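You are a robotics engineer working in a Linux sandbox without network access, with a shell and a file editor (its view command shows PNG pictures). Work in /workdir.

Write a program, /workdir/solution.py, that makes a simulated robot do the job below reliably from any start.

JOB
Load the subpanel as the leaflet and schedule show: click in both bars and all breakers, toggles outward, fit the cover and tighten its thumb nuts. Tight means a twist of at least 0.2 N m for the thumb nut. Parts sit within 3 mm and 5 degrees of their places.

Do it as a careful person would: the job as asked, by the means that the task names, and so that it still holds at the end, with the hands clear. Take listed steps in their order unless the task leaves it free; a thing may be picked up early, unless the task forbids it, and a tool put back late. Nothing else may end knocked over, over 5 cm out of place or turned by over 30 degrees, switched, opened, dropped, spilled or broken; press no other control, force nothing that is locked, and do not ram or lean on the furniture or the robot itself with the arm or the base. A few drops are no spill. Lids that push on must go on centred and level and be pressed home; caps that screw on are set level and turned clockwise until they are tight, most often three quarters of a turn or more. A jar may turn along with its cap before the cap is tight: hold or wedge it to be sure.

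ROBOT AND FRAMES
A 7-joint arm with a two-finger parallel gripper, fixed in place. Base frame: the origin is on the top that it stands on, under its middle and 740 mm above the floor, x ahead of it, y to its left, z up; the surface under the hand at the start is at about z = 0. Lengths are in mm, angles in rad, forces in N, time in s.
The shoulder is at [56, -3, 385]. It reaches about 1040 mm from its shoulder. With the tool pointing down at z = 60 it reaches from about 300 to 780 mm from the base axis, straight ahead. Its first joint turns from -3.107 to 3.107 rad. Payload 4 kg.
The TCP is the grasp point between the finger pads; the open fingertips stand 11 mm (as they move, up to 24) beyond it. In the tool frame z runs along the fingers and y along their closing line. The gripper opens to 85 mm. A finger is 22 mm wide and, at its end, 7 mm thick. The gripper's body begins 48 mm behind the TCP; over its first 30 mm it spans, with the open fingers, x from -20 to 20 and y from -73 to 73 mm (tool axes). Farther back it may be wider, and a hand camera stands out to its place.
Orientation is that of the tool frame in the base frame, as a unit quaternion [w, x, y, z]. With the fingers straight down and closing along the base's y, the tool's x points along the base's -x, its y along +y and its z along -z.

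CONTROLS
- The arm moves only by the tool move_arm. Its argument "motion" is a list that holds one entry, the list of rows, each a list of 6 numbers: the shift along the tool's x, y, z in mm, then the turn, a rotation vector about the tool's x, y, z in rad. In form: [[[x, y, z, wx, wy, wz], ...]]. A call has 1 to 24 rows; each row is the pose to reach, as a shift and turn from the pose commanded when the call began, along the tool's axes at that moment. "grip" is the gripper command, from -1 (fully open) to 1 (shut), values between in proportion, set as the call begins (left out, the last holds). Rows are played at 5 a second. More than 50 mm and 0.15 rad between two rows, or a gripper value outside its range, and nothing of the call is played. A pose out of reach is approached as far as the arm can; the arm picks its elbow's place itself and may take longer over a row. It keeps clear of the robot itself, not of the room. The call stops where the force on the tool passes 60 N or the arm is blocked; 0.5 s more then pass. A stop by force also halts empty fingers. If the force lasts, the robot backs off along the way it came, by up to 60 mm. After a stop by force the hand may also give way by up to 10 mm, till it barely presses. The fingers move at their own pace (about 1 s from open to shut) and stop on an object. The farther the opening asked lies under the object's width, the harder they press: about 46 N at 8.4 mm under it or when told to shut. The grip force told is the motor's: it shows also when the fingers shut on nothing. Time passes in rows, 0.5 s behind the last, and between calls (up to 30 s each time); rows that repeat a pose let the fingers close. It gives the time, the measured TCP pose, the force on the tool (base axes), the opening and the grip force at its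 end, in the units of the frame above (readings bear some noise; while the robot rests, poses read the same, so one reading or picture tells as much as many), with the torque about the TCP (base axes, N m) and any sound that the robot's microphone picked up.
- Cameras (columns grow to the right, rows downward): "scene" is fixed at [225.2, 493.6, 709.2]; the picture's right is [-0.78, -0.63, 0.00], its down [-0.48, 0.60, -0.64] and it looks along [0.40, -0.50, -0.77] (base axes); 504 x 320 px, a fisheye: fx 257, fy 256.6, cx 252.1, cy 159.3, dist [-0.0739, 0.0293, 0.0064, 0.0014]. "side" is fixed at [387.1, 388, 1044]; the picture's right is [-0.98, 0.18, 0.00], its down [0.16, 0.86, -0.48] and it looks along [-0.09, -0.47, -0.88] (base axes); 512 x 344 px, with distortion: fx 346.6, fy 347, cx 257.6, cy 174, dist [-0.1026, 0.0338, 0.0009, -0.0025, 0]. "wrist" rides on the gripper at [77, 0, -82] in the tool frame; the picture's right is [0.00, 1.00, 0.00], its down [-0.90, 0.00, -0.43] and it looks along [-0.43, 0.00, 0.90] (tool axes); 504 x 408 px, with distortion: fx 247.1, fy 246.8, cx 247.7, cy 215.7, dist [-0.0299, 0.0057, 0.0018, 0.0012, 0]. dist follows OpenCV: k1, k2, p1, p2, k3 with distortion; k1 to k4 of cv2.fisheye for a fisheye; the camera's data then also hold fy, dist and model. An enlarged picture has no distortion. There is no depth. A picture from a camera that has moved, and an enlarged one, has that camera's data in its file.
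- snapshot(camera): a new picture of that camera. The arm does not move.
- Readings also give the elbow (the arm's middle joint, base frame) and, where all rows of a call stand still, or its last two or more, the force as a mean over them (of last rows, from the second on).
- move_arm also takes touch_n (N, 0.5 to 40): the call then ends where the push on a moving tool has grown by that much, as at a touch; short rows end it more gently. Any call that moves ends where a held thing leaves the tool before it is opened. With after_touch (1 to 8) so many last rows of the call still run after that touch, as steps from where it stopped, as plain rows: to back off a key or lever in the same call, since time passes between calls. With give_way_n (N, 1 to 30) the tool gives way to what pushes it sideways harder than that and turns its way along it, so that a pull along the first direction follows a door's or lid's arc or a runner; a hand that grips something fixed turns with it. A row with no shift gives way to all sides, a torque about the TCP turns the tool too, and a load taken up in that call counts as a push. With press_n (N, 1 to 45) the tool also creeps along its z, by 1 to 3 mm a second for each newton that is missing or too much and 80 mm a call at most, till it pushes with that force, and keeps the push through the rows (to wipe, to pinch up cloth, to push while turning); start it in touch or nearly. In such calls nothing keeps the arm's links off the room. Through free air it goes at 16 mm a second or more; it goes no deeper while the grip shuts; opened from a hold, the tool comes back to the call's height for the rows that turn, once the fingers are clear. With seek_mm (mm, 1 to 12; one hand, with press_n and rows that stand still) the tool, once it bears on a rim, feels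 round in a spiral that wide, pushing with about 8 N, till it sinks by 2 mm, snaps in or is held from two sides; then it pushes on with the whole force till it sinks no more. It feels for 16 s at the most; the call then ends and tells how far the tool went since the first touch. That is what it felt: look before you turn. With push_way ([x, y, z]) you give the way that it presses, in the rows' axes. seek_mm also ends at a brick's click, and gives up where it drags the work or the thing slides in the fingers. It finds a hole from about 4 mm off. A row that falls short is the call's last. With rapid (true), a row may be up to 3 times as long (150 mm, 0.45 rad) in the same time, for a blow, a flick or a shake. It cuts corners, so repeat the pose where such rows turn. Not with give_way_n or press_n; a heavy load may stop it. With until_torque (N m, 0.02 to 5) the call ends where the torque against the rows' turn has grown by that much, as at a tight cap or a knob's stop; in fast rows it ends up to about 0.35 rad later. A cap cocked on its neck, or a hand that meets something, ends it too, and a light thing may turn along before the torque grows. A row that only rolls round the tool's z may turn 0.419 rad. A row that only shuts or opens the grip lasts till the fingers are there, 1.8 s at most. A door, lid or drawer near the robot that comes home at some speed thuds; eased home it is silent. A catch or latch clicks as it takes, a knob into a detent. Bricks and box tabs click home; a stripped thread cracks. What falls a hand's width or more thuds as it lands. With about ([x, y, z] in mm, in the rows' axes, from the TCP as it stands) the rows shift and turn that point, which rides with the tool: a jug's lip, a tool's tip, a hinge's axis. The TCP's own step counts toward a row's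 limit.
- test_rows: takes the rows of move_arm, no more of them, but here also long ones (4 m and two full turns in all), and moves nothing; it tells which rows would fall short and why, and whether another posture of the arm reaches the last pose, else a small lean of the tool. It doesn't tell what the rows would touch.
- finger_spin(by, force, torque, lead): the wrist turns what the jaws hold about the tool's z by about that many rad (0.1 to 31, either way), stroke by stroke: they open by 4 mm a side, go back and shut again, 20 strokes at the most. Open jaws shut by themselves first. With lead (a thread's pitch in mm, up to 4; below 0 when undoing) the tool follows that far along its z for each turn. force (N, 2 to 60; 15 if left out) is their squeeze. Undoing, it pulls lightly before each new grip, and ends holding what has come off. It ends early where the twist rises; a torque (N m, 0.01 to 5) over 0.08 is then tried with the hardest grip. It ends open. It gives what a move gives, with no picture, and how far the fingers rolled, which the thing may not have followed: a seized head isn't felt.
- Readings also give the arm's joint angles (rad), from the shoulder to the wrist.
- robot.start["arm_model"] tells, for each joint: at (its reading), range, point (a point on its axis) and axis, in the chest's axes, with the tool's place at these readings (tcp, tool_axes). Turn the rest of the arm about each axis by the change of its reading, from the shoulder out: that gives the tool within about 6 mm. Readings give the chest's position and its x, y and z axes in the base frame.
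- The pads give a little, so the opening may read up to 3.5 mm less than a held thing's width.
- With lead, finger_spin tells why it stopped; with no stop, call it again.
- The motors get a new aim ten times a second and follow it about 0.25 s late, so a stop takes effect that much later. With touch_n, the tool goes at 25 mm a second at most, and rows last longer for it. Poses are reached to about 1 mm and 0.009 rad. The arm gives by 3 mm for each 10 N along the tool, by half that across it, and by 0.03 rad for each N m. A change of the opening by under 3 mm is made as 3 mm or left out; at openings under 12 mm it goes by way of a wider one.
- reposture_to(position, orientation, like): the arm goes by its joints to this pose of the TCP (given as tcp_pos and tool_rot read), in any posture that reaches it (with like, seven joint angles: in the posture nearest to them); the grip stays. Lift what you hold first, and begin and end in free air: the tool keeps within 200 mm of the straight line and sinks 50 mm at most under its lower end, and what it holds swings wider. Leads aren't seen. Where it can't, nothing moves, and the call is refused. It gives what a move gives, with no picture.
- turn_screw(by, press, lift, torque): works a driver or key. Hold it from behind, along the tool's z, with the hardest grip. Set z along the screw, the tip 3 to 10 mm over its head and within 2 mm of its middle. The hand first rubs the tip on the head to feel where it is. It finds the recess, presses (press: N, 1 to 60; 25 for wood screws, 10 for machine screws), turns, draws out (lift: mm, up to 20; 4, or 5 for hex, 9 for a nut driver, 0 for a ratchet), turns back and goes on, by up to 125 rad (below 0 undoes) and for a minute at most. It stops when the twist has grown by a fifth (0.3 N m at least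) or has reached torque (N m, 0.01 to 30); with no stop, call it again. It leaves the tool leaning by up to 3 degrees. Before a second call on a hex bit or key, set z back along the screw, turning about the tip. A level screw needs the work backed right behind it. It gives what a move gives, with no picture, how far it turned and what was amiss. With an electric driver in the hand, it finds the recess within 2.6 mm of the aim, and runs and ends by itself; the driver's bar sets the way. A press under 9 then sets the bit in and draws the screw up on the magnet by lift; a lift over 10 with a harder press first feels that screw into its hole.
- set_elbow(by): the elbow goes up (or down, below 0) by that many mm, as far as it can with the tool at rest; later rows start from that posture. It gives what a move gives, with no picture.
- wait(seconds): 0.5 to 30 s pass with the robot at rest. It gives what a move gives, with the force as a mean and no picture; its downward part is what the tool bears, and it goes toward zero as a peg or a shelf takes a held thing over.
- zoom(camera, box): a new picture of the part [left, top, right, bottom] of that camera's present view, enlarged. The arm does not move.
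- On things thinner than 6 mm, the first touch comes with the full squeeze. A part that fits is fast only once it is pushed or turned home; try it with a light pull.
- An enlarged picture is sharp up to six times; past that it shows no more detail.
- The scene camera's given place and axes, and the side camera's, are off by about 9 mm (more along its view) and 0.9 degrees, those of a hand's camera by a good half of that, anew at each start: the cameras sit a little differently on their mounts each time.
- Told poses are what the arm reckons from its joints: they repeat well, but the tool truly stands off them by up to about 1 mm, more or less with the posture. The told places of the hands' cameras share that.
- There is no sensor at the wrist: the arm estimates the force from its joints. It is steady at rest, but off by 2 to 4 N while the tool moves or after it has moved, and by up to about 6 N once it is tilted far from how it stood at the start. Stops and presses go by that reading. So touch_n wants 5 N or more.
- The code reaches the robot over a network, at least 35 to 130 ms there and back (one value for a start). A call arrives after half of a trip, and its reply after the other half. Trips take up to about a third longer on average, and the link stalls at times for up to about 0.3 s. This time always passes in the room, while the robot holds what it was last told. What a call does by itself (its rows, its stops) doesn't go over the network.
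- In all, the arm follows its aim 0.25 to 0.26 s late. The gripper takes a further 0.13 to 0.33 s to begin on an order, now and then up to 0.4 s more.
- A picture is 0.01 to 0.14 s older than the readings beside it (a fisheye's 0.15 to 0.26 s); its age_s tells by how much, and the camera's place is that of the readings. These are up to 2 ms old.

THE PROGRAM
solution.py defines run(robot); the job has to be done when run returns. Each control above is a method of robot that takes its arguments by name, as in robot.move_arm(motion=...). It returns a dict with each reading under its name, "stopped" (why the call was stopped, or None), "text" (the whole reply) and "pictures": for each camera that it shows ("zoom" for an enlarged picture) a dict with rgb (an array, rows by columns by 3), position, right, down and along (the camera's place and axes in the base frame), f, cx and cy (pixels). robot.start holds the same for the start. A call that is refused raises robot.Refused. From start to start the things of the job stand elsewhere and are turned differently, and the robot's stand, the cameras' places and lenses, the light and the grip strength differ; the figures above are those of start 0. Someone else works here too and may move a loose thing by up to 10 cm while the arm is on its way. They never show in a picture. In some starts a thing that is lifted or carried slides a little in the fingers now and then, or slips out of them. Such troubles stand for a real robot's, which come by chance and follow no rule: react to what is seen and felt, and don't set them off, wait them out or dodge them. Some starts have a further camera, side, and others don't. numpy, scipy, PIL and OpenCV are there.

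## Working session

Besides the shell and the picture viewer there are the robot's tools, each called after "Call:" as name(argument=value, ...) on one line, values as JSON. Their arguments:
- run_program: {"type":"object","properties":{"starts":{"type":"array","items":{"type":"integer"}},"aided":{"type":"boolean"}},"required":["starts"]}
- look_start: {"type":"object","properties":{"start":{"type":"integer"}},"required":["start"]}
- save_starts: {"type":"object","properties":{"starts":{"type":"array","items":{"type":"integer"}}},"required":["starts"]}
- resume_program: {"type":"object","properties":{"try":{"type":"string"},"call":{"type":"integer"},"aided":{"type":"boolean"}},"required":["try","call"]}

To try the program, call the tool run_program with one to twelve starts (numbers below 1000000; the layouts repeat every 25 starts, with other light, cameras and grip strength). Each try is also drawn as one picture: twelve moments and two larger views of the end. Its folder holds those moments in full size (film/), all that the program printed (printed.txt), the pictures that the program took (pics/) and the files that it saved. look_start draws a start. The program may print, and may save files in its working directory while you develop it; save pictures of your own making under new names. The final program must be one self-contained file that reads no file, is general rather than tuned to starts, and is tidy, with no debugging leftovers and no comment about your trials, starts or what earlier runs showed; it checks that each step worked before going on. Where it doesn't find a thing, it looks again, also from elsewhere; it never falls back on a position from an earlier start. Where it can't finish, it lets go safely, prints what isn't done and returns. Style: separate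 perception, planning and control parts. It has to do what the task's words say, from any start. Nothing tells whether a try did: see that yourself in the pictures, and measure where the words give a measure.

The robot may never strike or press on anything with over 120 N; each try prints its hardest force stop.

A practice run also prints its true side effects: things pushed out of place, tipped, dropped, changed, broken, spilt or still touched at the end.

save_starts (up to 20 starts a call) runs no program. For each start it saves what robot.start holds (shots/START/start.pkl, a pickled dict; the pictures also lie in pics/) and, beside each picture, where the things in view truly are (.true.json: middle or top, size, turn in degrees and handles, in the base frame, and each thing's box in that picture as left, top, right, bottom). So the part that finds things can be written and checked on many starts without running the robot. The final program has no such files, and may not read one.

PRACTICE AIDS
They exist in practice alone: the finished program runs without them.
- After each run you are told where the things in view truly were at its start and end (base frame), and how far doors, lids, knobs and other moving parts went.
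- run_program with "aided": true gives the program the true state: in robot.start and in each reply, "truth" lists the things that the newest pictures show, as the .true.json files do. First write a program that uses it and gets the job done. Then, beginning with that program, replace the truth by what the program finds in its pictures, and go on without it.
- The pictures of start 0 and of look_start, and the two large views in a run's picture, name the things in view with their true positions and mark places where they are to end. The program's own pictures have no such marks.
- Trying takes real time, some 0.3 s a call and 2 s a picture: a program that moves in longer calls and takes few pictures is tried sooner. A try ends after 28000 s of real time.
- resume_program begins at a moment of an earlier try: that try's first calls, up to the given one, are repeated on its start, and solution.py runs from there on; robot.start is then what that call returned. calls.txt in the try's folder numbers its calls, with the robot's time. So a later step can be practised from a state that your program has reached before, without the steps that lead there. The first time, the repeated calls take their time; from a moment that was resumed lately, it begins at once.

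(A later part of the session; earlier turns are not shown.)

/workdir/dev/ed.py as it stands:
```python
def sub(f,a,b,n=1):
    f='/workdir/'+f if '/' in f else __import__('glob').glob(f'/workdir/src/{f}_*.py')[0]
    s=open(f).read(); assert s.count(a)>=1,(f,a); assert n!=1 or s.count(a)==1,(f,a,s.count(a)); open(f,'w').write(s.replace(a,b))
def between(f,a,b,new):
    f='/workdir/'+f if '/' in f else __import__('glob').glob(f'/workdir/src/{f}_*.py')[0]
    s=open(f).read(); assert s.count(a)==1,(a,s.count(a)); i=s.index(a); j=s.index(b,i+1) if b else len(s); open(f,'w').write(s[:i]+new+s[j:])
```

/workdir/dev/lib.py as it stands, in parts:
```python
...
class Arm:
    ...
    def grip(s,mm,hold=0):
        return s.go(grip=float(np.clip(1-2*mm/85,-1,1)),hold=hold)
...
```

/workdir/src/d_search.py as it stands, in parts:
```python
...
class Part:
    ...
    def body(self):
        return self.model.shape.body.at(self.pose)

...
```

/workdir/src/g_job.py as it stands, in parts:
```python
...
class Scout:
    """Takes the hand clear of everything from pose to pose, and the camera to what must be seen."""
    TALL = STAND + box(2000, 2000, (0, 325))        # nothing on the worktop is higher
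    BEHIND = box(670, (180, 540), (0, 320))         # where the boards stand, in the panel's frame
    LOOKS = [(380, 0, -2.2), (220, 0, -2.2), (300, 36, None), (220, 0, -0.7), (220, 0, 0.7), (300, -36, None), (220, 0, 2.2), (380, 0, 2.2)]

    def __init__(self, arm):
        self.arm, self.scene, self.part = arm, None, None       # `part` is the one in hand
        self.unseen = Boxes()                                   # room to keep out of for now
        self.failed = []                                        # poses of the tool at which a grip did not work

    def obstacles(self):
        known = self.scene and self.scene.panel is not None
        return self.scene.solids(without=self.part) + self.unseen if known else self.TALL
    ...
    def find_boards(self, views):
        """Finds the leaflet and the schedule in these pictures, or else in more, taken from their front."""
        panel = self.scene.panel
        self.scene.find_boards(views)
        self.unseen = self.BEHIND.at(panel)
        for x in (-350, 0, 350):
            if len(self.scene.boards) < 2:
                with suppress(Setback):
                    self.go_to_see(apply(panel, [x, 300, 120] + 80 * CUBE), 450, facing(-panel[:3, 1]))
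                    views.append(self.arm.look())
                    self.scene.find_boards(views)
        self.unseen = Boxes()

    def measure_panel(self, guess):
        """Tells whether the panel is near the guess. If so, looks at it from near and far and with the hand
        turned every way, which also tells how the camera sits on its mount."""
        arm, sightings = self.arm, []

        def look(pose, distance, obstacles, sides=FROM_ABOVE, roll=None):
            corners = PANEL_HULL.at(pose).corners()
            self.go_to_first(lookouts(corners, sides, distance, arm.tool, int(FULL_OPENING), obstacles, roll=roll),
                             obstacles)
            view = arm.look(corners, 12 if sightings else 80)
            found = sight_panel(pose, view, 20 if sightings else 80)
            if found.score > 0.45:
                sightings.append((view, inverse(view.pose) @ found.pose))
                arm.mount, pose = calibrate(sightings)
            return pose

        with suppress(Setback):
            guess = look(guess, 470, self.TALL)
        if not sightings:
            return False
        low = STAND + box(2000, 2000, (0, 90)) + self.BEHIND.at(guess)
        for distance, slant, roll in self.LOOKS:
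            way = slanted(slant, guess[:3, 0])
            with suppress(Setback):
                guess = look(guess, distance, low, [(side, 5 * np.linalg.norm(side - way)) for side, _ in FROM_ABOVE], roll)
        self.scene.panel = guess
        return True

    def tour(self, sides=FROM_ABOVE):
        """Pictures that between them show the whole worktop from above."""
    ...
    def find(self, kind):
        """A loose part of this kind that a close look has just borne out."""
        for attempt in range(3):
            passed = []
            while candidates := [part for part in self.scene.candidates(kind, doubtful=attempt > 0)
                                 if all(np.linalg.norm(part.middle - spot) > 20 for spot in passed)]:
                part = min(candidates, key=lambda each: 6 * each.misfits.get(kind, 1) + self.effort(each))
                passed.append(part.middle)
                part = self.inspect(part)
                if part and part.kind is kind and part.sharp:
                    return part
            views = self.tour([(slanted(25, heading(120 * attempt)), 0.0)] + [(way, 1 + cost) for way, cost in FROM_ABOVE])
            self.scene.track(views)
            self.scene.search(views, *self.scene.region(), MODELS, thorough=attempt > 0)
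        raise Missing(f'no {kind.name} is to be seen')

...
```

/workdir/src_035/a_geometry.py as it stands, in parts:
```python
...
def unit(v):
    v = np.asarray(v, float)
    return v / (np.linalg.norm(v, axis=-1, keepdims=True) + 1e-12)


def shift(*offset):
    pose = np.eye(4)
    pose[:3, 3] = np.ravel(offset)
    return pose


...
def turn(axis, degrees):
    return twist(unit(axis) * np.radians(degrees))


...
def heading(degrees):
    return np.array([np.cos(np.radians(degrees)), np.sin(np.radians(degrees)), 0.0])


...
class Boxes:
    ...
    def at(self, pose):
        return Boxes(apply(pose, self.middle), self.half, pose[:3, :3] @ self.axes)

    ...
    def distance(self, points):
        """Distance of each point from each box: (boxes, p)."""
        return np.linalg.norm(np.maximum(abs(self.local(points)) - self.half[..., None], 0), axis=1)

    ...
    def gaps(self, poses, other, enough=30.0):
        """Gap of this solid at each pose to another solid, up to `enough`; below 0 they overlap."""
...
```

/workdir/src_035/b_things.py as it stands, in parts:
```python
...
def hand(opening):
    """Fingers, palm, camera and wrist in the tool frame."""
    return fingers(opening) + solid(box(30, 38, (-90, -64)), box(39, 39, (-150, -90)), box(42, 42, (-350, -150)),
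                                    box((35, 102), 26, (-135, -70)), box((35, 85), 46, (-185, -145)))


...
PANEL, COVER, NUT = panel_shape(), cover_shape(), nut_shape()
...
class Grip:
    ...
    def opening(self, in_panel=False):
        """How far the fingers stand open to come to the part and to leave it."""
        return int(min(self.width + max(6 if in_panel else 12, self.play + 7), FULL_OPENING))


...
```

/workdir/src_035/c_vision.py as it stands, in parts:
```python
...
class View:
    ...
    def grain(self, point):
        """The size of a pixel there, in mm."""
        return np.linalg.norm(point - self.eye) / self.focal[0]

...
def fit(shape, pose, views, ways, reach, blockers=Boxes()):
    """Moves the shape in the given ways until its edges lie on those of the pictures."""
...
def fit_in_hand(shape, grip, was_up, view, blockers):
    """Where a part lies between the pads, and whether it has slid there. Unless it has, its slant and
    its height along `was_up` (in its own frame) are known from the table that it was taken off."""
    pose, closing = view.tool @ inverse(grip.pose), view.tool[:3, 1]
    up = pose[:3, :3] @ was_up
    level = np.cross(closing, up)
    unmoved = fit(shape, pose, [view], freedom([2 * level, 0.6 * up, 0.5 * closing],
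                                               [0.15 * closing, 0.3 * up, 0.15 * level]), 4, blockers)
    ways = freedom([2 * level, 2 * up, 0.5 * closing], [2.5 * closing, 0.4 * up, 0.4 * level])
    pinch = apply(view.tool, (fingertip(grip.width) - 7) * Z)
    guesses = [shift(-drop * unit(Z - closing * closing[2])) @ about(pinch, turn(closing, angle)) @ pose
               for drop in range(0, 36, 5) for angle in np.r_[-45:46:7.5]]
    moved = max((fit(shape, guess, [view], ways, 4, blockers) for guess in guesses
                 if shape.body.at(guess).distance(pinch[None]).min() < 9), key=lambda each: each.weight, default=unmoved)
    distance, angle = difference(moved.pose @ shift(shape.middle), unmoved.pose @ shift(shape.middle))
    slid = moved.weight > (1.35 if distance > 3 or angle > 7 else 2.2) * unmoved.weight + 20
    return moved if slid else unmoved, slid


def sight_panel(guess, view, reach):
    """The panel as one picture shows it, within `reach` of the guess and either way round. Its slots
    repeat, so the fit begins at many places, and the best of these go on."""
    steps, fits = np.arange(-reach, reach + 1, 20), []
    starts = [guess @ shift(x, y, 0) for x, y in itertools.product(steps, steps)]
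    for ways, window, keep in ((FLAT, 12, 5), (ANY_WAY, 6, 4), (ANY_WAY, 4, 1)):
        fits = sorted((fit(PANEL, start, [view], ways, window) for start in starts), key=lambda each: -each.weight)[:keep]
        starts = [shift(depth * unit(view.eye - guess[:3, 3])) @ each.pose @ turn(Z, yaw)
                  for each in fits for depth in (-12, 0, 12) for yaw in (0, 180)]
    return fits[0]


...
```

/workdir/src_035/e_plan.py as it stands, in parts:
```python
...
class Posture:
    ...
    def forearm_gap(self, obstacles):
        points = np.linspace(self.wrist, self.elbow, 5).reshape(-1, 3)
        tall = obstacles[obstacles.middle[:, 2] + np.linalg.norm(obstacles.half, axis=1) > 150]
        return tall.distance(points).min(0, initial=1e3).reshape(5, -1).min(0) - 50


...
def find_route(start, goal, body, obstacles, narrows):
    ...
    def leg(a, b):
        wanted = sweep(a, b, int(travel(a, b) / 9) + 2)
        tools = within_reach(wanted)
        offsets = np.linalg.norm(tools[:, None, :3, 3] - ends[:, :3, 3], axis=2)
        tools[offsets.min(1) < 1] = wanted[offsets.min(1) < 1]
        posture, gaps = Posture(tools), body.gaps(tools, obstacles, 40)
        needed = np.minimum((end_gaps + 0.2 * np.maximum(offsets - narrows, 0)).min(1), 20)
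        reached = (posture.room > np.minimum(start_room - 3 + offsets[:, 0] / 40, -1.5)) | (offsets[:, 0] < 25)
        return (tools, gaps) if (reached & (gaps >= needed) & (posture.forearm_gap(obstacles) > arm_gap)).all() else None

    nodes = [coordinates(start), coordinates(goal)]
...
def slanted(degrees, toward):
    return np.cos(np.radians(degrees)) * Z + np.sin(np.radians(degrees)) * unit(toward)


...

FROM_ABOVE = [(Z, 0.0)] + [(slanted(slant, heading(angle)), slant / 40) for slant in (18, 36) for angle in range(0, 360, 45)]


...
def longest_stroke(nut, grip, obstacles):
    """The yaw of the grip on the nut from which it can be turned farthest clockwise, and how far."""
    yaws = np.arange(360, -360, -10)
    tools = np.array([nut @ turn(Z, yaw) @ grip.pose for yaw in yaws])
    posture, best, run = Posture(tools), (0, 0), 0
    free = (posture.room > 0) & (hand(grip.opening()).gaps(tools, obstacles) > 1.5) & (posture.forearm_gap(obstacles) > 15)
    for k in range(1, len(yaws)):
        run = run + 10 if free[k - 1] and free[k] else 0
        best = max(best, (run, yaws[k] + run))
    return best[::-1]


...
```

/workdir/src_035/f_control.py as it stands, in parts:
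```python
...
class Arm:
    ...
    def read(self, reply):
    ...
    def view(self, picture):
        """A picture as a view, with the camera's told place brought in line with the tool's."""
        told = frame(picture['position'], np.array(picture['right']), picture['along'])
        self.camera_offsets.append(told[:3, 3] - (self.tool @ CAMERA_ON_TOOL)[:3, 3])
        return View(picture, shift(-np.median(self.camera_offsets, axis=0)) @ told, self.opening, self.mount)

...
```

```bash
cd /workdir && cat src/f_control.py; sed -n 1,212p src/a_geometry.py; cat dev/build.py
```

```text
# ======================================================================================
# Control: the arm, its fingers and its camera
# ======================================================================================

def spaced(tools, steps):
    """Rows along a path of poses, `steps` mm apart; a turn counts by how far it swings the wrist."""
    tools = np.asarray(tools)
    moves = np.linalg.norm(np.diff(tools[:, :3, 3], axis=0), axis=1)
    turns = np.linalg.norm(rotvec(inverse(tools[:-1]) @ tools[1:]), axis=1)
    progress = np.r_[0, np.cumsum(np.maximum(moves, 330 * turns) / steps + 1e-6)]
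    marks = np.interp(np.linspace(0, progress[-1], int(progress[-1]) + 2)[1:], progress, np.arange(len(tools)))
    return [blend(tools[int(mark)], tools[int(np.ceil(mark))], mark % 1) for mark in marks]


class Arm:
    """Moves the tool and keeps the latest readings. `aim` is the pose last commanded."""
    STIFFNESS = np.array([6.0, 6.0, 2.9])       # N for each mm that the arm gives, along the tool's axes

    def __init__(self, robot):
        self.robot, self.mount = robot, SAME
        self.held = None                    # the grip on the part in hand
        self.snaps, self.pops = 0, 0        # how often a part was heard to go home, and to come loose
        self.read(robot.start)
        self.aim, self.camera_offsets = self.tool, []
        self.asked = self.opening           # the opening last commanded
        self.idle = self.force              # the force as it read before the latest touch
        self.lens = self.view(robot.start['pictures']['wrist'])

    def call(self, control, **arguments):
        try:
            return getattr(self.robot, control)(**arguments)
        except self.robot.Refused as refusal:
            raise Setback(f'{control} was refused: {refusal}') from refusal

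    def read(self, reply):
        self.tool = shift(reply['tcp_pos'])
        self.tool[:3, :3] = Rotation.from_quat(np.roll(reply['tool_rot'], -1)).as_matrix()
        self.force, self.torque = np.array(reply['ft_force']), np.array(reply['torque'])
        self.opening, self.joints, self.elbow = reply['opening'], np.array(reply['joint angles']), reply['elbow']
        heard = reply['text'].partition('heard')[2]
        self.snaps += heard.count('snap') + heard.count('click')
        self.pops += heard.count('pop')

    def view(self, picture):
        """A picture as a view, with the camera's told place brought in line with the tool's."""
        told = frame(picture['position'], np.array(picture['right']), picture['along'])
        self.camera_offsets.append(told[:3, 3] - (self.tool @ CAMERA_ON_TOOL)[:3, 3])
        return View(picture, shift(-np.median(self.camera_offsets, axis=0)) @ told, self.opening, self.mount)

    def look(self, points=None, margin=12.0):
        """A picture of the hand camera: the whole view, or enlarged round some points."""
        if points is None:
            return self.view(self.call('snapshot', camera='wrist')['pictures']['wrist'])
        self.lens.told = self.tool @ CAMERA_ON_TOOL
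        self.lens.remount(self.mount)
        size, pixels = self.lens.size, self.lens.project(points)
        low, high = np.clip(pixels.min(0), 0, size), np.clip(pixels.max(0), 0, size)
        half = size / 2 * np.clip(((high - low + 2 * margin / self.lens.grain(points.mean(0))) / size).max(), 0.17, 0.95)
        middle = np.clip((low + high) / 2, half, size - half)
        reply = self.call('zoom', camera='wrist', box=np.r_[middle - half, middle + half].tolist())
        return self.view(reply['pictures']['zoom'])

    def play(self, tools, **options):
        """Takes the tool through these poses, one row each. Tells why it stopped early, if it did."""
        while len(tools):
            tools = np.array([*spaced([self.aim, tools[0]], 48), *tools[1:]])
            steps = inverse(self.aim) @ tools[:24]
            rows = np.hstack([steps[:, :3, 3], rotvec(steps)])
            rows = rows[np.cumsum(np.linalg.norm(rows[:, 3:], axis=1) > 2.65) <= 1]
            reply = self.call('move_arm', motion=[rows.tolist()], **options)
            self.read(reply)
            self.aim, tools = tools[len(rows) - 1], tools[len(rows):]
            distance, angle = difference(self.aim, self.tool)
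            if reply['stopped'] or distance > 2.5 or angle > 1.5:
                self.aim = self.tool
            elif abs(self.force).max() < 8:
                self.aim = blend(self.aim, self.tool, 0.25)
            if self.held and reply['stopped'] and not options:
                self.read(self.call('wait', seconds=0.5))
            if self.held and self.opening < self.held.width - 6:
                self.held = None
                raise Setback('it slipped out of the fingers')
            if reply['stopped'] or 'out of reach' in reply['text']:
                return reply['stopped'] or 'out of reach'
        return None

    def follow(self, route):
        """Goes along a planned route, more slowly where there is little room, and keeps the elbow up."""
        rows, last = [], self.aim
        for tools, gaps in route:
            rows += spaced([last, *tools[1:]], np.clip(1.2 * np.minimum(gaps[1:], gaps[:-1]), 12, 45))
            last = rows[-1]
            rows += [last] * int(gaps[-1] < 40)
        for piece in np.array_split(rows, len(rows) // 24 + 1):
            stop = self.play(piece)
            if stop:
                raise Setback(f'the arm was held up on its way: {stop}')
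            if Posture(self.tool).elbow[0, 2] - self.elbow[2] > 10:
                self.read(self.call('set_elbow', by=300))

    def slide(self, goal, step=15.0, **options):
        """Goes straight to a pose."""
        return self.play(spaced([self.aim, goal], step), **options)

    def settle(self, goal, tolerance=0.45):
        """Goes straight to a pose nearby, and works off what the arm falls short."""
        self.slide(goal)
        force = self.force
        for _ in range(3):
            distance, angle = difference(goal, self.tool)
            if max(distance, 1.3 * angle) < tolerance or distance > 4 or np.linalg.norm(self.force - force) > 2.5:
                break
            self.slide(self.aim @ inverse(self.tool) @ goal)

    def touch(self, goal, force=8.0, step=3.0):
        """Goes gently toward a pose; tells whether something stopped the tool well short of it."""
        self.idle = self.force
        return bool(self.slide(goal, step, touch_n=force)) and difference(goal, self.tool)[0] > 2

    def press(self, force, **options):
        """Pushes straight down with this force."""
        self.play([self.aim] * 5, press_n=force, push_way=(-self.aim[2, :3]).tolist(), **options)

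    def ease(self):
        """Takes back what the arm has given under a push, so that it rests without strain."""
        before = np.inf
        while 6 < (strain := np.linalg.norm(self.force - self.idle)) < 0.8 * before:
            before = strain
            self.slide(self.aim @ shift((self.force - self.idle) @ self.tool[:3, :3] / self.STIFFNESS))
        self.aim = self.tool

    def set_fingers(self, opening):
        self.held = None
        if max(abs(opening - self.opening), abs(opening - self.asked)) > 2:
            self.play([self.aim], grip=float(1 - 2 * opening / FULL_OPENING))
            self.asked = opening

    def back_off(self, distance=APPROACH):
        self.slide(self.aim @ shift(-distance * Z))
"""Loads the subpanel: both bars, twelve breakers, the cover and its two thumb nuts.

The file has five parts: geometry, the job's things, perception, planning and control.
Lengths are in mm. A pose is a 4 x 4 matrix in the base frame unless said otherwise.
"""
import itertools
from contextlib import suppress
from dataclasses import dataclass, field, replace
from functools import lru_cache

import cv2
import numpy as np
from scipy.optimize import least_squares
from scipy.sparse.csgraph import dijkstra
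from scipy.spatial.transform import Rotation

# ======================================================================================
# Geometry
# ======================================================================================

X, Y, Z = np.eye(3)
SAME = np.eye(4)


def unit(v):
    v = np.asarray(v, float)
    return v / (np.linalg.norm(v, axis=-1, keepdims=True) + 1e-12)


def shift(*offset):
    pose = np.eye(4)
    pose[:3, 3] = np.ravel(offset)
    return pose


def twist(rotvec):
    pose = np.eye(4)
    pose[:3, :3] = cv2.Rodrigues(np.asarray(rotvec, float))[0]
    return pose


def turn(axis, degrees):
    return twist(unit(axis) * np.radians(degrees))


def frame(origin, x_axis, z_axis):
    """The pose with this z axis whose x axis is as near to the given one as can be."""
    z = unit(z_axis)
    x = unit(x_axis - z * np.dot(x_axis, z))
    pose = shift(origin)
    pose[:3, :3] = np.column_stack([x, np.cross(z, x), z])
    return pose


def about(point, motion):
    """The motion carried out about a point instead of the origin."""
    return shift(point) @ motion @ shift(-np.asarray(point))


def inverse(pose):
    return np.linalg.inv(pose)


def apply(pose, points):
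    return np.asarray(points, float) @ pose[:3, :3].T + pose[:3, 3]


def rotvec(pose):
    return Rotation.from_matrix(pose[..., :3, :3]).as_rotvec()


def difference(a, b):
    """Distance (mm) and angle (degrees) between two poses."""
    return np.linalg.norm(a[:3, 3] - b[:3, 3]), np.degrees(np.linalg.norm(rotvec(inverse(a) @ b)))


def flattened(pose):
    """The nearest pose that stands upright on the table."""
    return frame(pose[:3, 3] * (X + Y), pose[:3, 0], Z)


def blend(a, b, share):
    pose = a @ twist(share * rotvec(inverse(a) @ b))
    pose[:3, 3] = a[:3, 3] + share * (b[:3, 3] - a[:3, 3])
    return pose


def heading(degrees):
    return np.array([np.cos(np.radians(degrees)), np.sin(np.radians(degrees)), 0.0])


def bearing(v):
    return np.degrees(np.arctan2(v[1], v[0]))


CUBE = np.array(list(itertools.product((-1.0, 1.0), repeat=3)))


class Boxes:
    """A solid made of boxes, each with its middle, half sizes and axes."""

    def __init__(self, middle=(), half=(), axes=None):
        self.middle = np.reshape(middle, (-1, 3)).astype(float)
        self.half = np.reshape(half, (-1, 3)).astype(float)
        self.axes = np.tile(np.eye(3), (len(self), 1, 1)) if axes is None else axes

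    def __len__(self):
        return len(self.middle)

    def __getitem__(self, which):
        return Boxes(self.middle[which], self.half[which], self.axes[which].reshape(-1, 3, 3))

    def __add__(self, other):
        return Boxes(np.vstack([self.middle, other.middle]), np.vstack([self.half, other.half]),
                     np.vstack([self.axes, other.axes]))

    def at(self, pose):
        return Boxes(apply(pose, self.middle), self.half, pose[:3, :3] @ self.axes)

    def grown(self, margin):
        return Boxes(self.middle, self.half + margin, self.axes)

    def corners(self):
        offsets = (CUBE * self.half[:, None]) @ self.axes.transpose(0, 2, 1)
        return (self.middle[:, None] + offsets).reshape(-1, 3)

    def faces(self, share):
        """Nine points on the middle part of each face, and the face's normal at each."""
        spots = np.array([np.roll([side, a, b], axis) for axis in range(3) for side in (-1, 1)
                          for a in (-share, 0, share) for b in (-share, 0, share)])
        normals = np.trunc(spots) @ self.axes.transpose(0, 2, 1)
        points = self.middle[:, None] + (spots * self.half[:, None]) @ self.axes.transpose(0, 2, 1) + 0.2 * normals
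        return points.reshape(-1, 3), normals.reshape(-1, 3)

    def local(self, points):
        """Points (p, 3) in each box's own frame: (boxes, 3, p)."""
        return self.axes.transpose(0, 2, 1) @ (points.T - self.middle[..., None])

    def distance(self, points):
        """Distance of each point from each box: (boxes, p)."""
        return np.linalg.norm(np.maximum(abs(self.local(points)) - self.half[..., None], 0), axis=1)

    def pierced(self, starts, ends):
        """How far along each line it last leaves the solid, as a share of the line; 0 if it misses."""
        start = self.local(starts)
        way = self.local(ends) - start + 1e-9
        centre, spread = -start / way, self.half[..., None] / abs(way)
        enter, leave = (centre - spread).max(1), (centre + spread).min(1)
        return np.where((enter < leave) & (enter < 1), leave, 0).max(0, initial=0)

    def hide(self, points, eye):
        """Tells for each point whether the solid lies between it and the eye."""
        return self.pierced(points, eye[None]) > 0

    def top(self, points):
        """How high the solid reaches above each point."""
        return 2000 * self.pierced(points, points + 2000 * Z)

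    def gaps(self, poses, other, enough=30.0):
        """Gap of this solid at each pose to another solid, up to `enough`; below 0 they overlap."""
        poses = np.reshape(poses, (-1, 4, 4))
        if len(poses) > 200:
            return np.concatenate([self.gaps(poses[k:k + 200], other, enough) for k in range(0, len(poses), 200)])
        result = np.full(len(poses), float(enough))
        middle = self.middle @ poses[:, :3, :3].transpose(0, 2, 1) + poses[:, None, :3, 3]
        reach = np.linalg.norm(self.half, axis=1) + enough
        low, high = (middle - reach[:, None]).min((0, 1)), (middle + reach[:, None]).max((0, 1))
        extent = (abs(other.axes) @ other.half[:, :, None])[..., 0]
        other = other[((other.middle + extent > low) & (other.middle - extent < high)).all(1)]
        if not len(other):
            return result
        near = other.distance(middle.reshape(-1, 3)).reshape(len(other), len(poses), -1) < reach
        j, n, i = np.nonzero(near)
        back = other.axes[j].transpose(0, 2, 1)
        offset = (back @ (middle[n, i] - other.middle[j])[..., None])[..., 0]
        axes = back @ poses[n, :3, :3] @ self.axes[i]
        np.minimum.at(result, n, separation(offset, axes, self.half[i], other.half[j], enough))
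        return result


def separation(offset, axes, half, fixed_half, enough):
    """Separating-axis gap of pairs of boxes; the first is given in the frame of the second."""
    size = abs(axes)
    gap = np.maximum(
        (abs(offset) - fixed_half - np.einsum('nij,nj->ni', size, half)).max(1),
        (abs(np.einsum('nij,ni->nj', axes, offset)) - half - np.einsum('nij,ni->nj', size, fixed_half)).max(1))
    close = gap < enough
    t, r, s, a, b = offset[close, :, None], axes[close], size[close], fixed_half[close, :, None], half[close, None]
    p, q = [1, 2, 0], [2, 0, 1]
    crossed = (abs(t[:, q] * r[:, p] - t[:, p] * r[:, q]) - a[:, p] * s[:, q] - a[:, q] * s[:, p]
               - b[:, :, p] * s[:, :, q] - b[:, :, q] * s[:, :, p])
    sine = np.sqrt(np.maximum(1 - r * r, 1e-9))
    gap[close] = np.maximum(gap[close], np.where(sine > 0.05, crossed / sine, -np.inf).max((1, 2)))
    return gap


def box(x, y, z):
    """One box from its three spans; a single number stands for a span about zero."""
    spans = np.array([(-s, s) if np.isscalar(s) else s for s in (x, y, z)], float)
    return Boxes(spans.mean(1), abs(spans[:, 1] - spans[:, 0]) / 2)


def solid(*parts):
    return sum(parts, Boxes())


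def mirrored(boxes, axis):
    """The solid together with its mirror image across the plane normal to an axis."""
    flip = np.diag(1 - 2 * axis)
    return boxes + Boxes(boxes.middle @ flip, boxes.half, flip @ boxes.axes @ flip)


import glob,sys
def source(upto='z'):
    return ''.join(open(f).read() for f in sorted(glob.glob('/workdir/src/?_*.py')) if f.split('/')[-1][0]<=upto)
def load(g,upto='z'):
    for f in sorted(glob.glob('/workdir/src/?_*.py')):
        if f.split('/')[-1][0]<=upto: exec(compile(open(f).read(),f,'exec'),g)
if __name__=='__main__':
    s=source().rstrip()+'\n'
    if len(sys.argv)>1: s+='\n\n'+open(sys.argv[1]).read()
    open('/workdir/solution.py','w').write(s); compile(s,'solution.py','exec'); print(len(s.split('\n')),'lines')
```

```bash
cd /workdir && awk 'length>120{print FILENAME": "FNR": "length}' src/*.py; cat > /tmp/e.py <<'EOF'
exec(open('/workdir/dev/ed.py').read())
sub('g','''    LOOKS = [(380, 0, -2.2), (220, 0, -2.2), (300, 36, None), (220, 0, -0.7), (220, 0, 0.7), (300, -36, None), (220, 0, 2.2), (380, 0, 2.2)]
''','''    LOOKS = [(380, 0, -2.2), (220, 0, -2.2), (300, 36, None), (220, 0, -0.7),       # distance, slant, wrist's roll
             (220, 0, 0.7), (300, -36, None), (220, 0, 2.2), (380, 0, 2.2)]
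''')
sub('g','''            way = slanted(slant, guess[:3, 0])
            with suppress(Setback):
                guess = look(guess, distance, low, [(side, 5 * np.linalg.norm(side - way)) for side, _ in FROM_ABOVE], roll)
''','''            with suppress(Setback):
                guess = look(guess, distance, low, sides_near(slanted(slant, guess[:3, 0])), roll)
''')
sub('g','''            views = self.tour([(slanted(25, heading(120 * attempt)), 0.0)] + [(way, 1 + cost) for way, cost in FROM_ABOVE])
''','''            views = self.tour(sides_near(slanted(25, heading(120 * attempt))))
''')
sub('e','''FROM_ABOVE = [(Z, 0.0)] + [(slanted(slant, heading(angle)), slant / 40) for slant in (18, 36) for angle in range(0, 360, 45)]
''','''def sides_near(way):
    """Sides from which to look, the better the nearer they are to this one."""
    return [(side, 5 * np.linalg.norm(side - way)) for side, _ in FROM_ABOVE]


FROM_ABOVE = [(Z, 0.0)] + [(slanted(slant, heading(angle)), slant / 40)
                           for slant in (18, 36) for angle in range(0, 360, 45)]
''')
sub('e','''        return (tools, gaps) if (reached & (gaps >= needed) & (posture.forearm_gap(obstacles) > arm_gap)).all() else None
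''','''        clear = (gaps >= needed) & (posture.forearm_gap(obstacles) > arm_gap)
        return (tools, gaps) if (reached & clear).all() else None
''')
sub('e','''    free = (posture.room > 0) & (hand(grip.opening()).gaps(tools, obstacles) > 1.5) & (posture.forearm_gap(obstacles) > 15)
''','''    free = (hand(grip.opening()).gaps(tools, obstacles) > 1.5) & (posture.forearm_gap(obstacles) > 15)
    free &= posture.room > 0
''')
sub('f','''        half = size / 2 * np.clip(((high - low + 2 * margin / self.lens.grain(points.mean(0))) / size).max(), 0.17, 0.95)
''','''        needed = high - low + 2 * margin / self.lens.grain(points.mean(0))
        half = size / 2 * np.clip((needed / size).max(), 0.17, 0.95)
''')
sub('c','''    moved = max((fit(shape, guess, [view], ways, 4, blockers) for guess in guesses
                 if shape.body.at(guess).distance(pinch[None]).min() < 9), key=lambda each: each.weight, default=unmoved)
''','''    fits = [fit(shape, guess, [view], ways, 4, blockers) for guess in guesses
            if shape.body.at(guess).distance(pinch[None]).min() < 9]
    moved = max(fits, key=lambda each: each.weight, default=unmoved)
''')
sub('c','''        fits = sorted((fit(PANEL, start, [view], ways, window) for start in starts), key=lambda each: -each.weight)[:keep]
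        starts = [shift(depth * unit(view.eye - guess[:3, 3])) @ each.pose @ turn(Z, yaw)
                  for each in fits for depth in (-12, 0, 12) for yaw in (0, 180)]
''','''        fits = sorted((fit(PANEL, start, [view], ways, window) for start in starts), key=lambda each: -each.weight)
        starts = [shift(depth * unit(view.eye - guess[:3, 3])) @ each.pose @ turn(Z, yaw)
                  for each in fits[:keep] for depth in (-12, 0, 12) for yaw in (0, 180)]
''')
EOF
python /tmp/e.py; awk 'length>120{print FILENAME": "FNR": "length}' src/*.py; python dev/build.py; grep -n "DROP\|FILL" runs/033*/log.txt | cut -c1-150; cat dev/t_drop.py; cat dev/t_vote.py | head -60
```

```text
src/c_vision.py: 207: 121
src/c_vision.py: 219: 122
src/e_plan.py: 121: 121
src/e_plan.py: 188: 125
src/e_plan.py: 316: 123
src/f_control.py: 60: 121
src/g_job.py: 11: 140
src/g_job.py: 103: 124
src/g_job.py: 157: 123
2106 lines
runs/033_start101/log.txt:101:  78    168 FILL 6
runs/033_start101/log.txt:1471:1134   2029 DROP 15 A breaker [ 69.  49. 174.]
runs/033_start101/log.txt:1483:1145   2044 DROPPED 2 1137 1139 1141 1143 1145
runs/033_start101/log.txt:1503:1157   2068 DROP ground fault breaker [ 67. -85. 221.]
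runs/033_start101/log.txt:1515:1168   2084 DROPPED 4 1160 1162 1164 1166 1168
runs/033_start101/log.txt:1554:1191   2127 DROP arc fault breaker [ 75.  84. 172.]
runs/033_start101/log.txt:1566:1202   2143 DROPPED 5 1194 1196 1198 1200 1202
runs/033_start102/log.txt:136: 111    226 FILL 8
runs/033_start106/log.txt:94:  71    145 FILL 2
runs/033_start106/log.txt:297: 209    414 DROP dryer breaker [ 21.  80. 180.]
runs/033_start106/log.txt:310: 221    429 DROPPED 0 213 215 217 219 221
runs/033_start106/log.txt:332: 235    458 DROP 15 A breaker [-31. 100. 197.]
runs/033_start106/log.txt:344: 246    471 DROPPED 2 238 240 242 244 246
runs/033_start106/log.txt:364: 258    492 DROP ground fault breaker [-68. -25. 207.]
runs/033_start106/log.txt:376: 269    508 DROPPED 4 261 263 265 267 269
runs/033_start106/log.txt:400: 285    539 DROP 15 A breaker [-36.  43. 186.]
runs/033_start106/log.txt:412: 296    553 DROPPED 2 288 290 292 294 296
runs/033_start107/log.txt:99:  76    149 FILL 5
runs/033_start107/log.txt:555: 387    726 DROP 15 A breaker [ 91.  78. 208.]
runs/033_start107/log.txt:567: 398    739 DROPPED 2 390 392 394 396 398
runs/033_start107/log.txt:587: 410    764 DROP 15 A breaker [-13.   6. 219.]
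runs/033_start107/log.txt:599: 421    779 DROPPED 2 413 415 417 419 421
runs/033_start107/log.txt:622: 436    807 DROP ground fault breaker [ 30.  96. 215.]
runs/033_start107/log.txt:635: 448    822 DROPPED 4 439 442 444 446 448
runs/033_start107/log.txt:656: 461    845 DROP 20 A breaker [ 39.  73. 216.]
runs/033_start107/log.txt:668: 472    860 DROPPED 3 464 466 468 470 472
runs/033_start112/log.txt:101:  78    146 FILL 3
runs/033_start112/log.txt:314: 222    417 DROP 15 A breaker [ 83.  -1. 184.]
runs/033_start112/log.txt:326: 233    431 DROPPED 2 225 227 229 231 233
runs/033_start112/log.txt:348: 247    458 DROP ground fault breaker [  7.  64. 204.]
runs/033_start112/log.txt:360: 258    472 DROPPED 4 250 252 254 256 258
runs/033_start112/log.txt:380: 270    491 DROP 15 A breaker [-18.  32. 209.]
runs/033_start112/log.txt:392: 281    505 DROPPED 2 273 275 277 279 281
runs/033_start112/log.txt:415: 296    537 DROP 15 A breaker [-105.   83.  201.]
runs/033_start112/log.txt:427: 307    553 DROPPED 2 299 301 303 305 307
runs/033_start117/log.txt:90:  67    143 FILL 0
runs/033_start117/log.txt:116:  84    198 DROP neutral bar [-114.  -94.  179.]
runs/033_start117/log.txt:129:  96    220 DROPPED 6 87 89 91 93 96
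runs/033_start117/log.txt:155: 113    254 DROP ground bar [ -6. -96. 182.]
runs/033_start117/log.txt:168: 125    275 DROPPED 7 116 118 120 122 125
runs/033_start117/log.txt:188: 137    301 DROP dryer breaker [-67.  60. 218.]
runs/033_start117/log.txt:201: 149    322 DROPPED 0 140 142 144 146 149
runs/033_start117/log.txt:223: 163    356 DROP 15 A breaker [ -7.  91. 191.]
runs/033_start117/log.txt:236: 175    374 DROPPED 2 166 168 170 172 175
runs/033_start122/log.txt:96:  72    138 FILL 4
runs/033_start122/log.txt:343: 237    457 DROP ground fault breaker [-115.   85.  216.]
runs/033_start122/log.txt:356: 249    476 DROPPED 4 240 242 244 246 249
runs/033_start122/log.txt:379: 264    505 DROP 15 A breaker [-70.  10. 199.]
runs/033_start122/log.txt:391: 275    520 DROPPED 2 267 269 271 273 275
runs/033_start122/log.txt:415: 291    550 DROP 15 A breaker [-115.    7.  186.]
runs/033_start122/log.txt:427: 302    566 DROPPED 2 294 296 298 300 302
runs/033_start122/log.txt:448: 315    592 DROP ground fault breaker [ 69.  92. 175.]
runs/033_start122/log.txt:462: 328    612 DROPPED 4 318 320 323 325 328
import re,sys,glob,pickle,numpy as np
for d in sorted(sum([glob.glob(f'/workdir/runs/{r}_*') for r in sys.argv[1:]],[])):
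    L=open(d+'/log.txt').read().split('\n'); t0=p0=None; path=0
    try: panel=pickle.load(open(d+'/state00.pkl','rb'))['scene']['panel']
    except: continue
    for i,l in enumerate(L):
        m=re.match(r' *(\d+) +(\d+) +\. (\S+).* p \[([^\]]*)\]',l)
        if m: p=np.array(m[4].split(),float); t=int(m[2]); pp=p
        if 'pick_up ->' in l: t0,p0=t,p; g=l.split('->')[1].split('cpu')[0]
        if m and 'held thing left' in l and t0:
            q=(np.linalg.inv(panel)@np.r_[p,1])[:3]
            print(d[-11:],m[1],g,f'dt={t-t0} dist={np.linalg.norm(p-p0):.0f} rows={m[3]}',re.search('in row (\d+)',l)[1],'panel',q.round())
from d import *
from t_scene import NAMES
R={}
for d in sorted(glob.glob('runs/030_*')):
    run=d[5:]; s=int(d.split('start')[1]); sc,st=RS(run,0); vs=[v for v in RVS(run,0,st['calls'],st['mount']) if 'dist' in v.d]
    fixed=sc.fixtures()+PANEL_HULL.at(sc.panel); plan=PlanMap(vs,sc.table,*sc.region(),3.0,fixed+sc.cover())
    T=[t for t in truth_things(s) if t['name'] in NAMES and NAMES[t['name']].model in BREAKERS]
    G=[Part(m,f.pose,f.score) for m in BREAKERS for r in m.rests(m.lying) for f in plan.match(m.shape,r,20)]
    G=sorted([g for g in G if g.body.gaps(SAME,plan.blockers)[0]>-7],key=lambda g:-g.score); top=[]
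    for g in G:
        if all(g.body.gaps(SAME,h.body)[0]>-4 for h in top): top.append(g)
    out=[]
    for g in top[:16]:
        t=min(T,key=lambda t:np.linalg.norm(g.middle[:2]-t['centre'][:2])); e=np.linalg.norm(g.middle[:2]-t['centre'][:2])
        out.append(f"{g.score:.2f}"+('' if e<6 else f'~{e:.0f}' if e<30 else f'X{apply(inverse(sc.panel),g.middle)[:2].round()}')+('m' if e<30 and NAMES[t['name']].model is not g.model else ''))
    print(s,*out)
```

Call:
run_program(starts=[301,307])

```text
start 301: the program ran to its end; ended at 1946 s after 1103 calls; force stops 0; side effects: none; picture: runs/036_start301/film.png
truly, at the start (base frame, mm): subpanel middle [283.0, 60.0, 42.0], turned -91.0 degrees; panel cover middle [187.0, -303.0, 9.0], turned -116.0 degrees; neutral bar middle [472.0, -81.0, 7.0], turned 0.0 degrees; ground bar middle [672.0, -261.0, 7.0], turned 152.0 degrees; dryer breaker middle [309.0, 483.0, 25.0], turned 42.0 degrees; fifteen amp breaker middle [363.0, 352.0, 12.0], turned 92.0 degrees; ground fault breaker middle [81.0, 314.0, 12.0], turned 136.0 degrees; fifteen amp breaker middle [492.0, 176.0, 12.0], turned -88.0 degrees; fifteen amp breaker middle [186.0, 522.0, 12.0], turned 74.0 degrees; ground fault breaker middle [480.0, 373.0, 12.0], turned 79.0 degrees; twenty amp breaker middle [468.0, 268.0, 12.0], turned 9.0 degrees; arc fault breaker middle [224.0, 362.0, 12.0], turned -45.0 degrees; twenty amp breaker middle [432.0, 500.0, 12.0], turned 106.0 degrees; range breaker middle [324.0, 592.0, 25.0], turned -22.0 degrees; arc fault breaker middle [228.0, 258.0, 12.0], turned 9.0 degrees; twenty amp breaker middle [488.0, 61.0, 12.0], turned 138.0 degrees
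truly, at the end (base frame, mm): subpanel middle [292.0, 56.0, 42.0], turned -90.0 degrees; panel cover middle [293.0, 56.0, 75.0], turned -90.0 degrees; neutral bar middle [291.0, 169.0, 47.0], turned 90.0 degrees; ground bar middle [293.0, -57.0, 47.0], turned -90.0 degrees; dryer breaker middle [355.0, 98.0, 48.0], turned -90.0 degrees; fifteen amp breaker middle [317.0, 98.0, 48.0], turned -90.0 degrees; ground fault breaker middle [215.0, 97.0, 48.0], turned -90.0 degrees; fifteen amp breaker middle [241.0, 97.0, 48.0], turned -90.0 degrees; fifteen amp breaker middle [266.0, 97.0, 48.0], turned -90.0 degrees; ground fault breaker middle [292.0, 97.0, 48.0], turned -90.0 degrees; twenty amp breaker middle [318.0, 15.0, 48.0], turned -90.0 degrees; arc fault breaker middle [241.0, 14.0, 48.0], turned -90.0 degrees; twenty amp breaker middle [368.0, 15.0, 48.0], turned -90.0 degrees; range breaker middle [279.0, 14.0, 48.0], turned -89.0 degrees; arc fault breaker middle [343.0, 15.0, 48.0], turned -90.0 degrees; twenty amp breaker middle [216.0, 14.0, 48.0], turned -90.0 degrees
15 A breaker, left column, place 2: it slipped out of the fingers; trying again
ground fault breaker, left column, place 3: it slipped out of the fingers; trying again
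arc fault breaker, right column, place 5: it slipped out of the fingers; trying again
Stopped: the nut is not on its stud. Not done: thumb nut (front stud)

start 307: the program ran to its end; ended at 1987 s after 1091 calls; force stops 0; side effects: none; picture: runs/036_start307/film.png
truly, at the start (base frame, mm): subpanel middle [309.0, 139.0, 42.0], turned -90.0 degrees; panel cover middle [261.0, -212.0, 9.0], turned -91.0 degrees; neutral bar middle [599.0, -153.0, 7.0], turned -171.0 degrees; ground bar middle [488.0, -13.0, 7.0], turned 13.0 degrees; dryer breaker middle [439.0, 345.0, 25.0], turned -91.0 degrees; fifteen amp breaker middle [298.0, 478.0, 12.0], turned -35.0 degrees; ground fault breaker middle [128.0, 271.0, 34.0], turned -80.0 degrees; fifteen amp breaker middle [60.0, 588.0, 12.0], turned 100.0 degrees; fifteen amp breaker middle [126.0, 401.0, 12.0], turned -123.0 degrees; ground fault breaker middle [503.0, 482.0, 12.0], turned 178.0 degrees; twenty amp breaker middle [271.0, 668.0, 12.0], turned -102.0 degrees; arc fault breaker middle [173.0, 538.0, 12.0], turned 132.0 degrees; twenty amp breaker middle [394.0, 556.0, 12.0], turned -65.0 degrees; range breaker middle [443.0, 671.0, 25.0], turned 130.0 degrees; arc fault breaker middle [307.0, 341.0, 34.0], turned -98.0 degrees; twenty amp breaker middle [410.0, 462.0, 12.0], turned 113.0 degrees
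truly, at the end (base frame, mm): subpanel middle [313.0, 135.0, 42.0], turned -90.0 degrees; panel cover middle [313.0, 136.0, 75.0], turned -90.0 degrees; neutral bar middle [312.0, 248.0, 47.0], turned -90.0 degrees; ground bar middle [313.0, 22.0, 47.0], turned 90.0 degrees; dryer breaker middle [376.0, 177.0, 48.0], turned -90.0 degrees; fifteen amp breaker middle [338.0, 177.0, 48.0], turned -90.0 degrees; ground fault breaker middle [236.0, 177.0, 48.0], turned -90.0 degrees; fifteen amp breaker middle [287.0, 177.0, 48.0], turned -90.0 degrees; fifteen amp breaker middle [262.0, 177.0, 48.0], turned -90.0 degrees; ground fault breaker middle [313.0, 177.0, 48.0], turned -90.0 degrees; twenty amp breaker middle [237.0, 94.0, 48.0], turned -90.0 degrees; arc fault breaker middle [262.0, 94.0, 48.0], turned -90.0 degrees; twenty amp breaker middle [389.0, 94.0, 48.0], turned -90.0 degrees; range breaker middle [300.0, 94.0, 48.0], turned -90.0 degrees; arc fault breaker middle [364.0, 94.0, 48.0], turned -90.0 degrees; twenty amp breaker middle [338.0, 94.0, 48.0], turned -90.0 degrees
```

```bash
cd /workdir; ls runs/036_start301 runs/036_start301/film; ls runs/036_start301/pics | tail -8; tail -45 runs/036_start301/calls.txt | cut -c1-220
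```

```text
runs/036_start301:
calls.txt
film
film.png
pics
printed.txt
solution.py

runs/036_start301/film:
00_0s.png
01_61s.png
02_118s.png
03_207s.png
04_329s.png
05_461s.png
06_705s.png
07_917s.png
08_1130s.png
09_1391s.png
10_1625s.png
11_1946s.png
977_zoom.json
977_zoom.png
980_zoom.json
980_zoom.png
987_zoom.json
987_zoom.png
993_zoom.json
993_zoom.png
1059 1874.0 s zoom
1060 1877.2 s move_arm
1061 1877.3 s zoom
1062 1878.0 s move_arm
1063 1880.0 s move_arm
1064 1880.8 s move_arm
1065 1882.1 s move_arm
1066 1883.2 s move_arm
1067 1886.9 s move_arm
1068 1886.9 s zoom
1069 1888.1 s move_arm
1070 1888.8 s move_arm
1071 1889.6 s move_arm
1072 1890.3 s move_arm
1073 1891.4 s move_arm
1074 1891.5 s zoom
1075 1897.3 s move_arm
1076 1898.5 s move_arm
1077 1899.6 s move_arm
1078 1904.7 s move_arm
1079 1906.2 s set_elbow
1080 1907.3 s move_arm
1081 1908.7 s move_arm
1082 1912.6 s move_arm
1083 1914.2 s move_arm
1084 1918.1 s move_arm
1085 1918.9 s move_arm
1086 1920.2 s move_arm
1087 1923.5 s move_arm
1088 1924.6 s move_arm
1089 1925.6 s move_arm
1090 1926.5 s move_arm
1091 1927.5 s move_arm
1092 1928.4 s move_arm
1093 1929.4 s move_arm
1094 1930.3 s move_arm
1095 1931.3 s move_arm
1096 1932.8 s move_arm
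1097 1936.8 s move_arm
1098 1937.5 s move_arm
1099 1938.3 s move_arm
1100 1940.0 s move_arm
1101 1941.9 s move_arm
1102 1943.0 s move_arm
1103 1945.8 s move_arm
```

View /workdir/runs/036_start301/film.png

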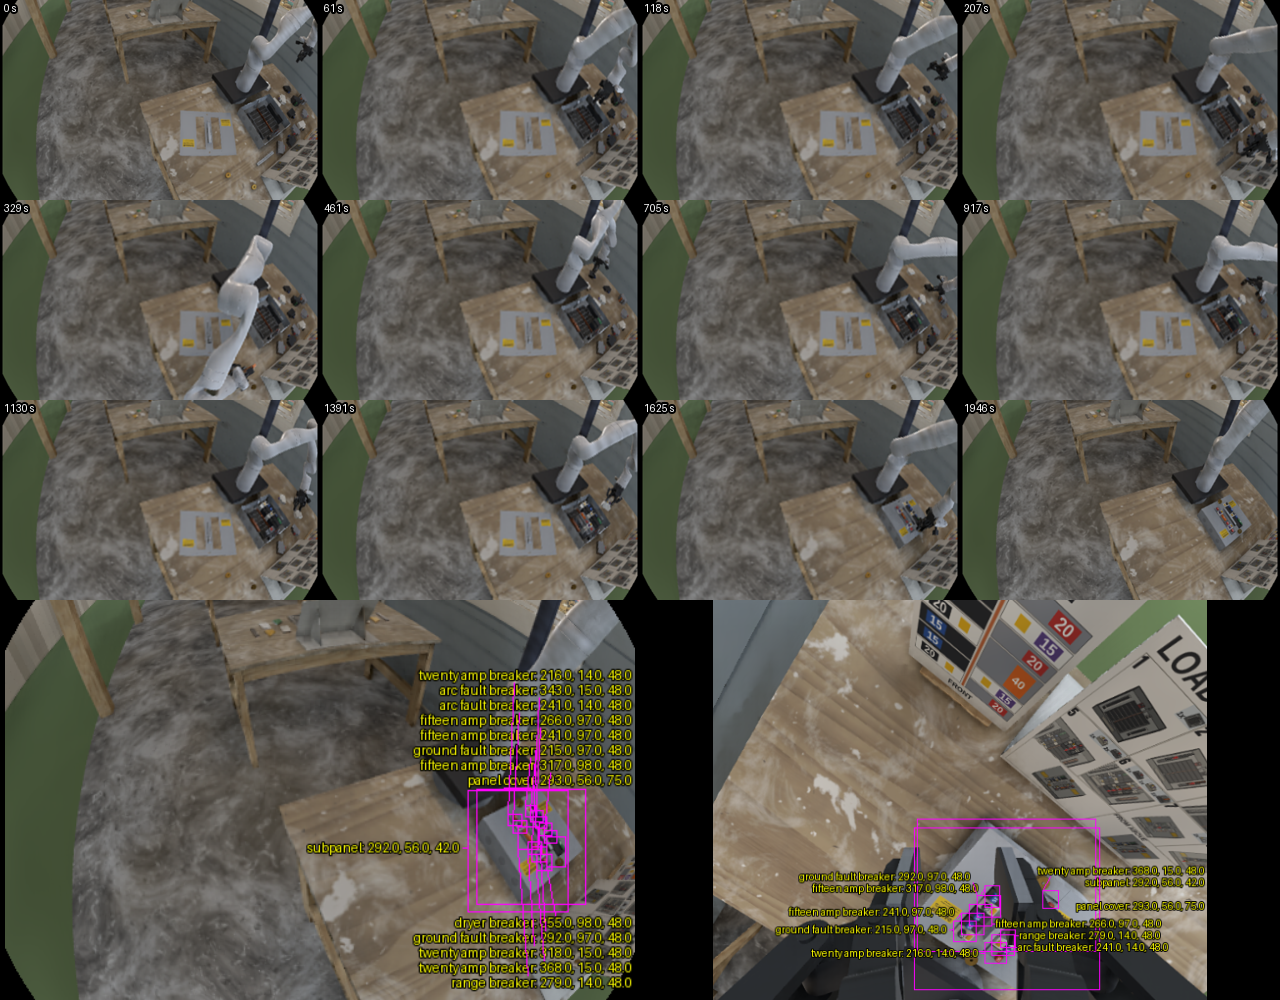

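```bash
cd /workdir && cp solution.py tmp/clean_036.py && python - <<'EOF'
import cv2,numpy as np
d='runs/036_start301/'
ims=[cv2.imread(d+f'pics/{n}_zoom.png') for n in (1068,1074)]+[cv2.imread(d+'film/11_1946s.png')]
print([i.shape for i in ims])
ims[2]=cv2.resize(ims[2][100:320,340:504] if ims[2].shape[1]==504 else ims[2],(ims[0].shape[1],ims[0].shape[0]),interpolation=cv2.INTER_CUBIC)
cv2.imwrite('tmp/m.png',np.hstack(ims))
EOF
sed -n 1000,1062p runs/036_start301/calls.txt | awk '{printf "%s:%s:%s ", $1,$2,$4}'; grep -h "twist ->" runs/035_*/log.txt | awk '{print $6}' | sort | uniq -c; cat dev/nuts.sh
```

```text
1000:1790.4:move_arm 1001:1791.3:move_arm 1002:1792.3:move_arm 1003:1793.2:move_arm 1004:1794.2:move_arm 1005:1795.1:move_arm 1006:1796.2:move_arm 1007:1797.1:move_arm 1008:1801.3:move_arm 1009:1802.9:move_arm 1010:1807.5:move_arm 1011:1810.8:move_arm 1012:1811.6:move_arm 1013:1812.4:move_arm 1014:1813.7:move_arm 1015:1818.2:move_arm 1016:1822.0:move_arm 1017:1823.6:move_arm 1018:1828.2:move_arm 1019:1831.5:move_arm 1020:1832.2:move_arm 1021:1833.6:move_arm 1022:1834.5:move_arm 1023:1835.5:move_arm 1024:1837.2:move_arm 1025:1838.2:move_arm 1026:1839.1:move_arm 1027:1840.0:move_arm 1028:1841.0:move_arm 1029:1842.0:move_arm 1030:1843.1:move_arm 1031:1844.0:move_arm 1032:1845.0:move_arm 1033:1845.9:move_arm 1034:1846.9:move_arm 1035:1847.8:move_arm 1036:1848.8:move_arm 1037:1849.7:move_arm 1038:1850.7:move_arm 1039:1851.6:move_arm 1040:1852.6:move_arm 1041:1853.5:move_arm 1042:1854.5:move_arm 1043:1855.5:move_arm 1044:1856.4:move_arm 1045:1857.4:move_arm 1046:1858.3:move_arm 1047:1859.3:move_arm 1048:1860.2:move_arm 1049:1861.2:move_arm 1050:1862.2:move_arm 1051:1863.1:move_arm 1052:1864.1:move_arm 1053:1865.0:move_arm 1054:1867.3:move_arm 1055:1868.5:move_arm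 1056:1870.9:move_arm 1057:1873.9:set_elbow 1058:1873.9:snapshot 1059:1874.0:zoom 1060:1877.2:move_arm 1061:1877.3:zoom 1062:1878.0:move_arm     180 len=130
    127 len=265
for d in /workdir/runs/$1_*; do awk -v d=$(basename $d) '/===== 1[56]/{if(n)printf " [%d x %s = %.1f %s %ds]",n,len,n*len/360,last,t-t0; n=0; t0=$2} /twist ->/{n++; split($6,a,"="); len=a[2]; last=$5; t=$2} BEGIN{printf "%s",d} END{if(n)printf " [%d x %s = %.1f %s %ds]",n,len,n*len/360,last,t-t0; print ""}' $d/log.txt; done[ WARN:0@0.007] global loadsave.cpp:275 findDecoder imread_('runs/036_start301/pics/1068_zoom.png'): can't open/read file: check file path/integrity
[ WARN:0@0.007] global loadsave.cpp:275 findDecoder imread_('runs/036_start301/pics/1074_zoom.png'): can't open/read file: check file path/integrity
Traceback (most recent call last):
  File "<stdin>", line 4, in <module>
AttributeError: 'NoneType' object has no attribute 'shape'
```

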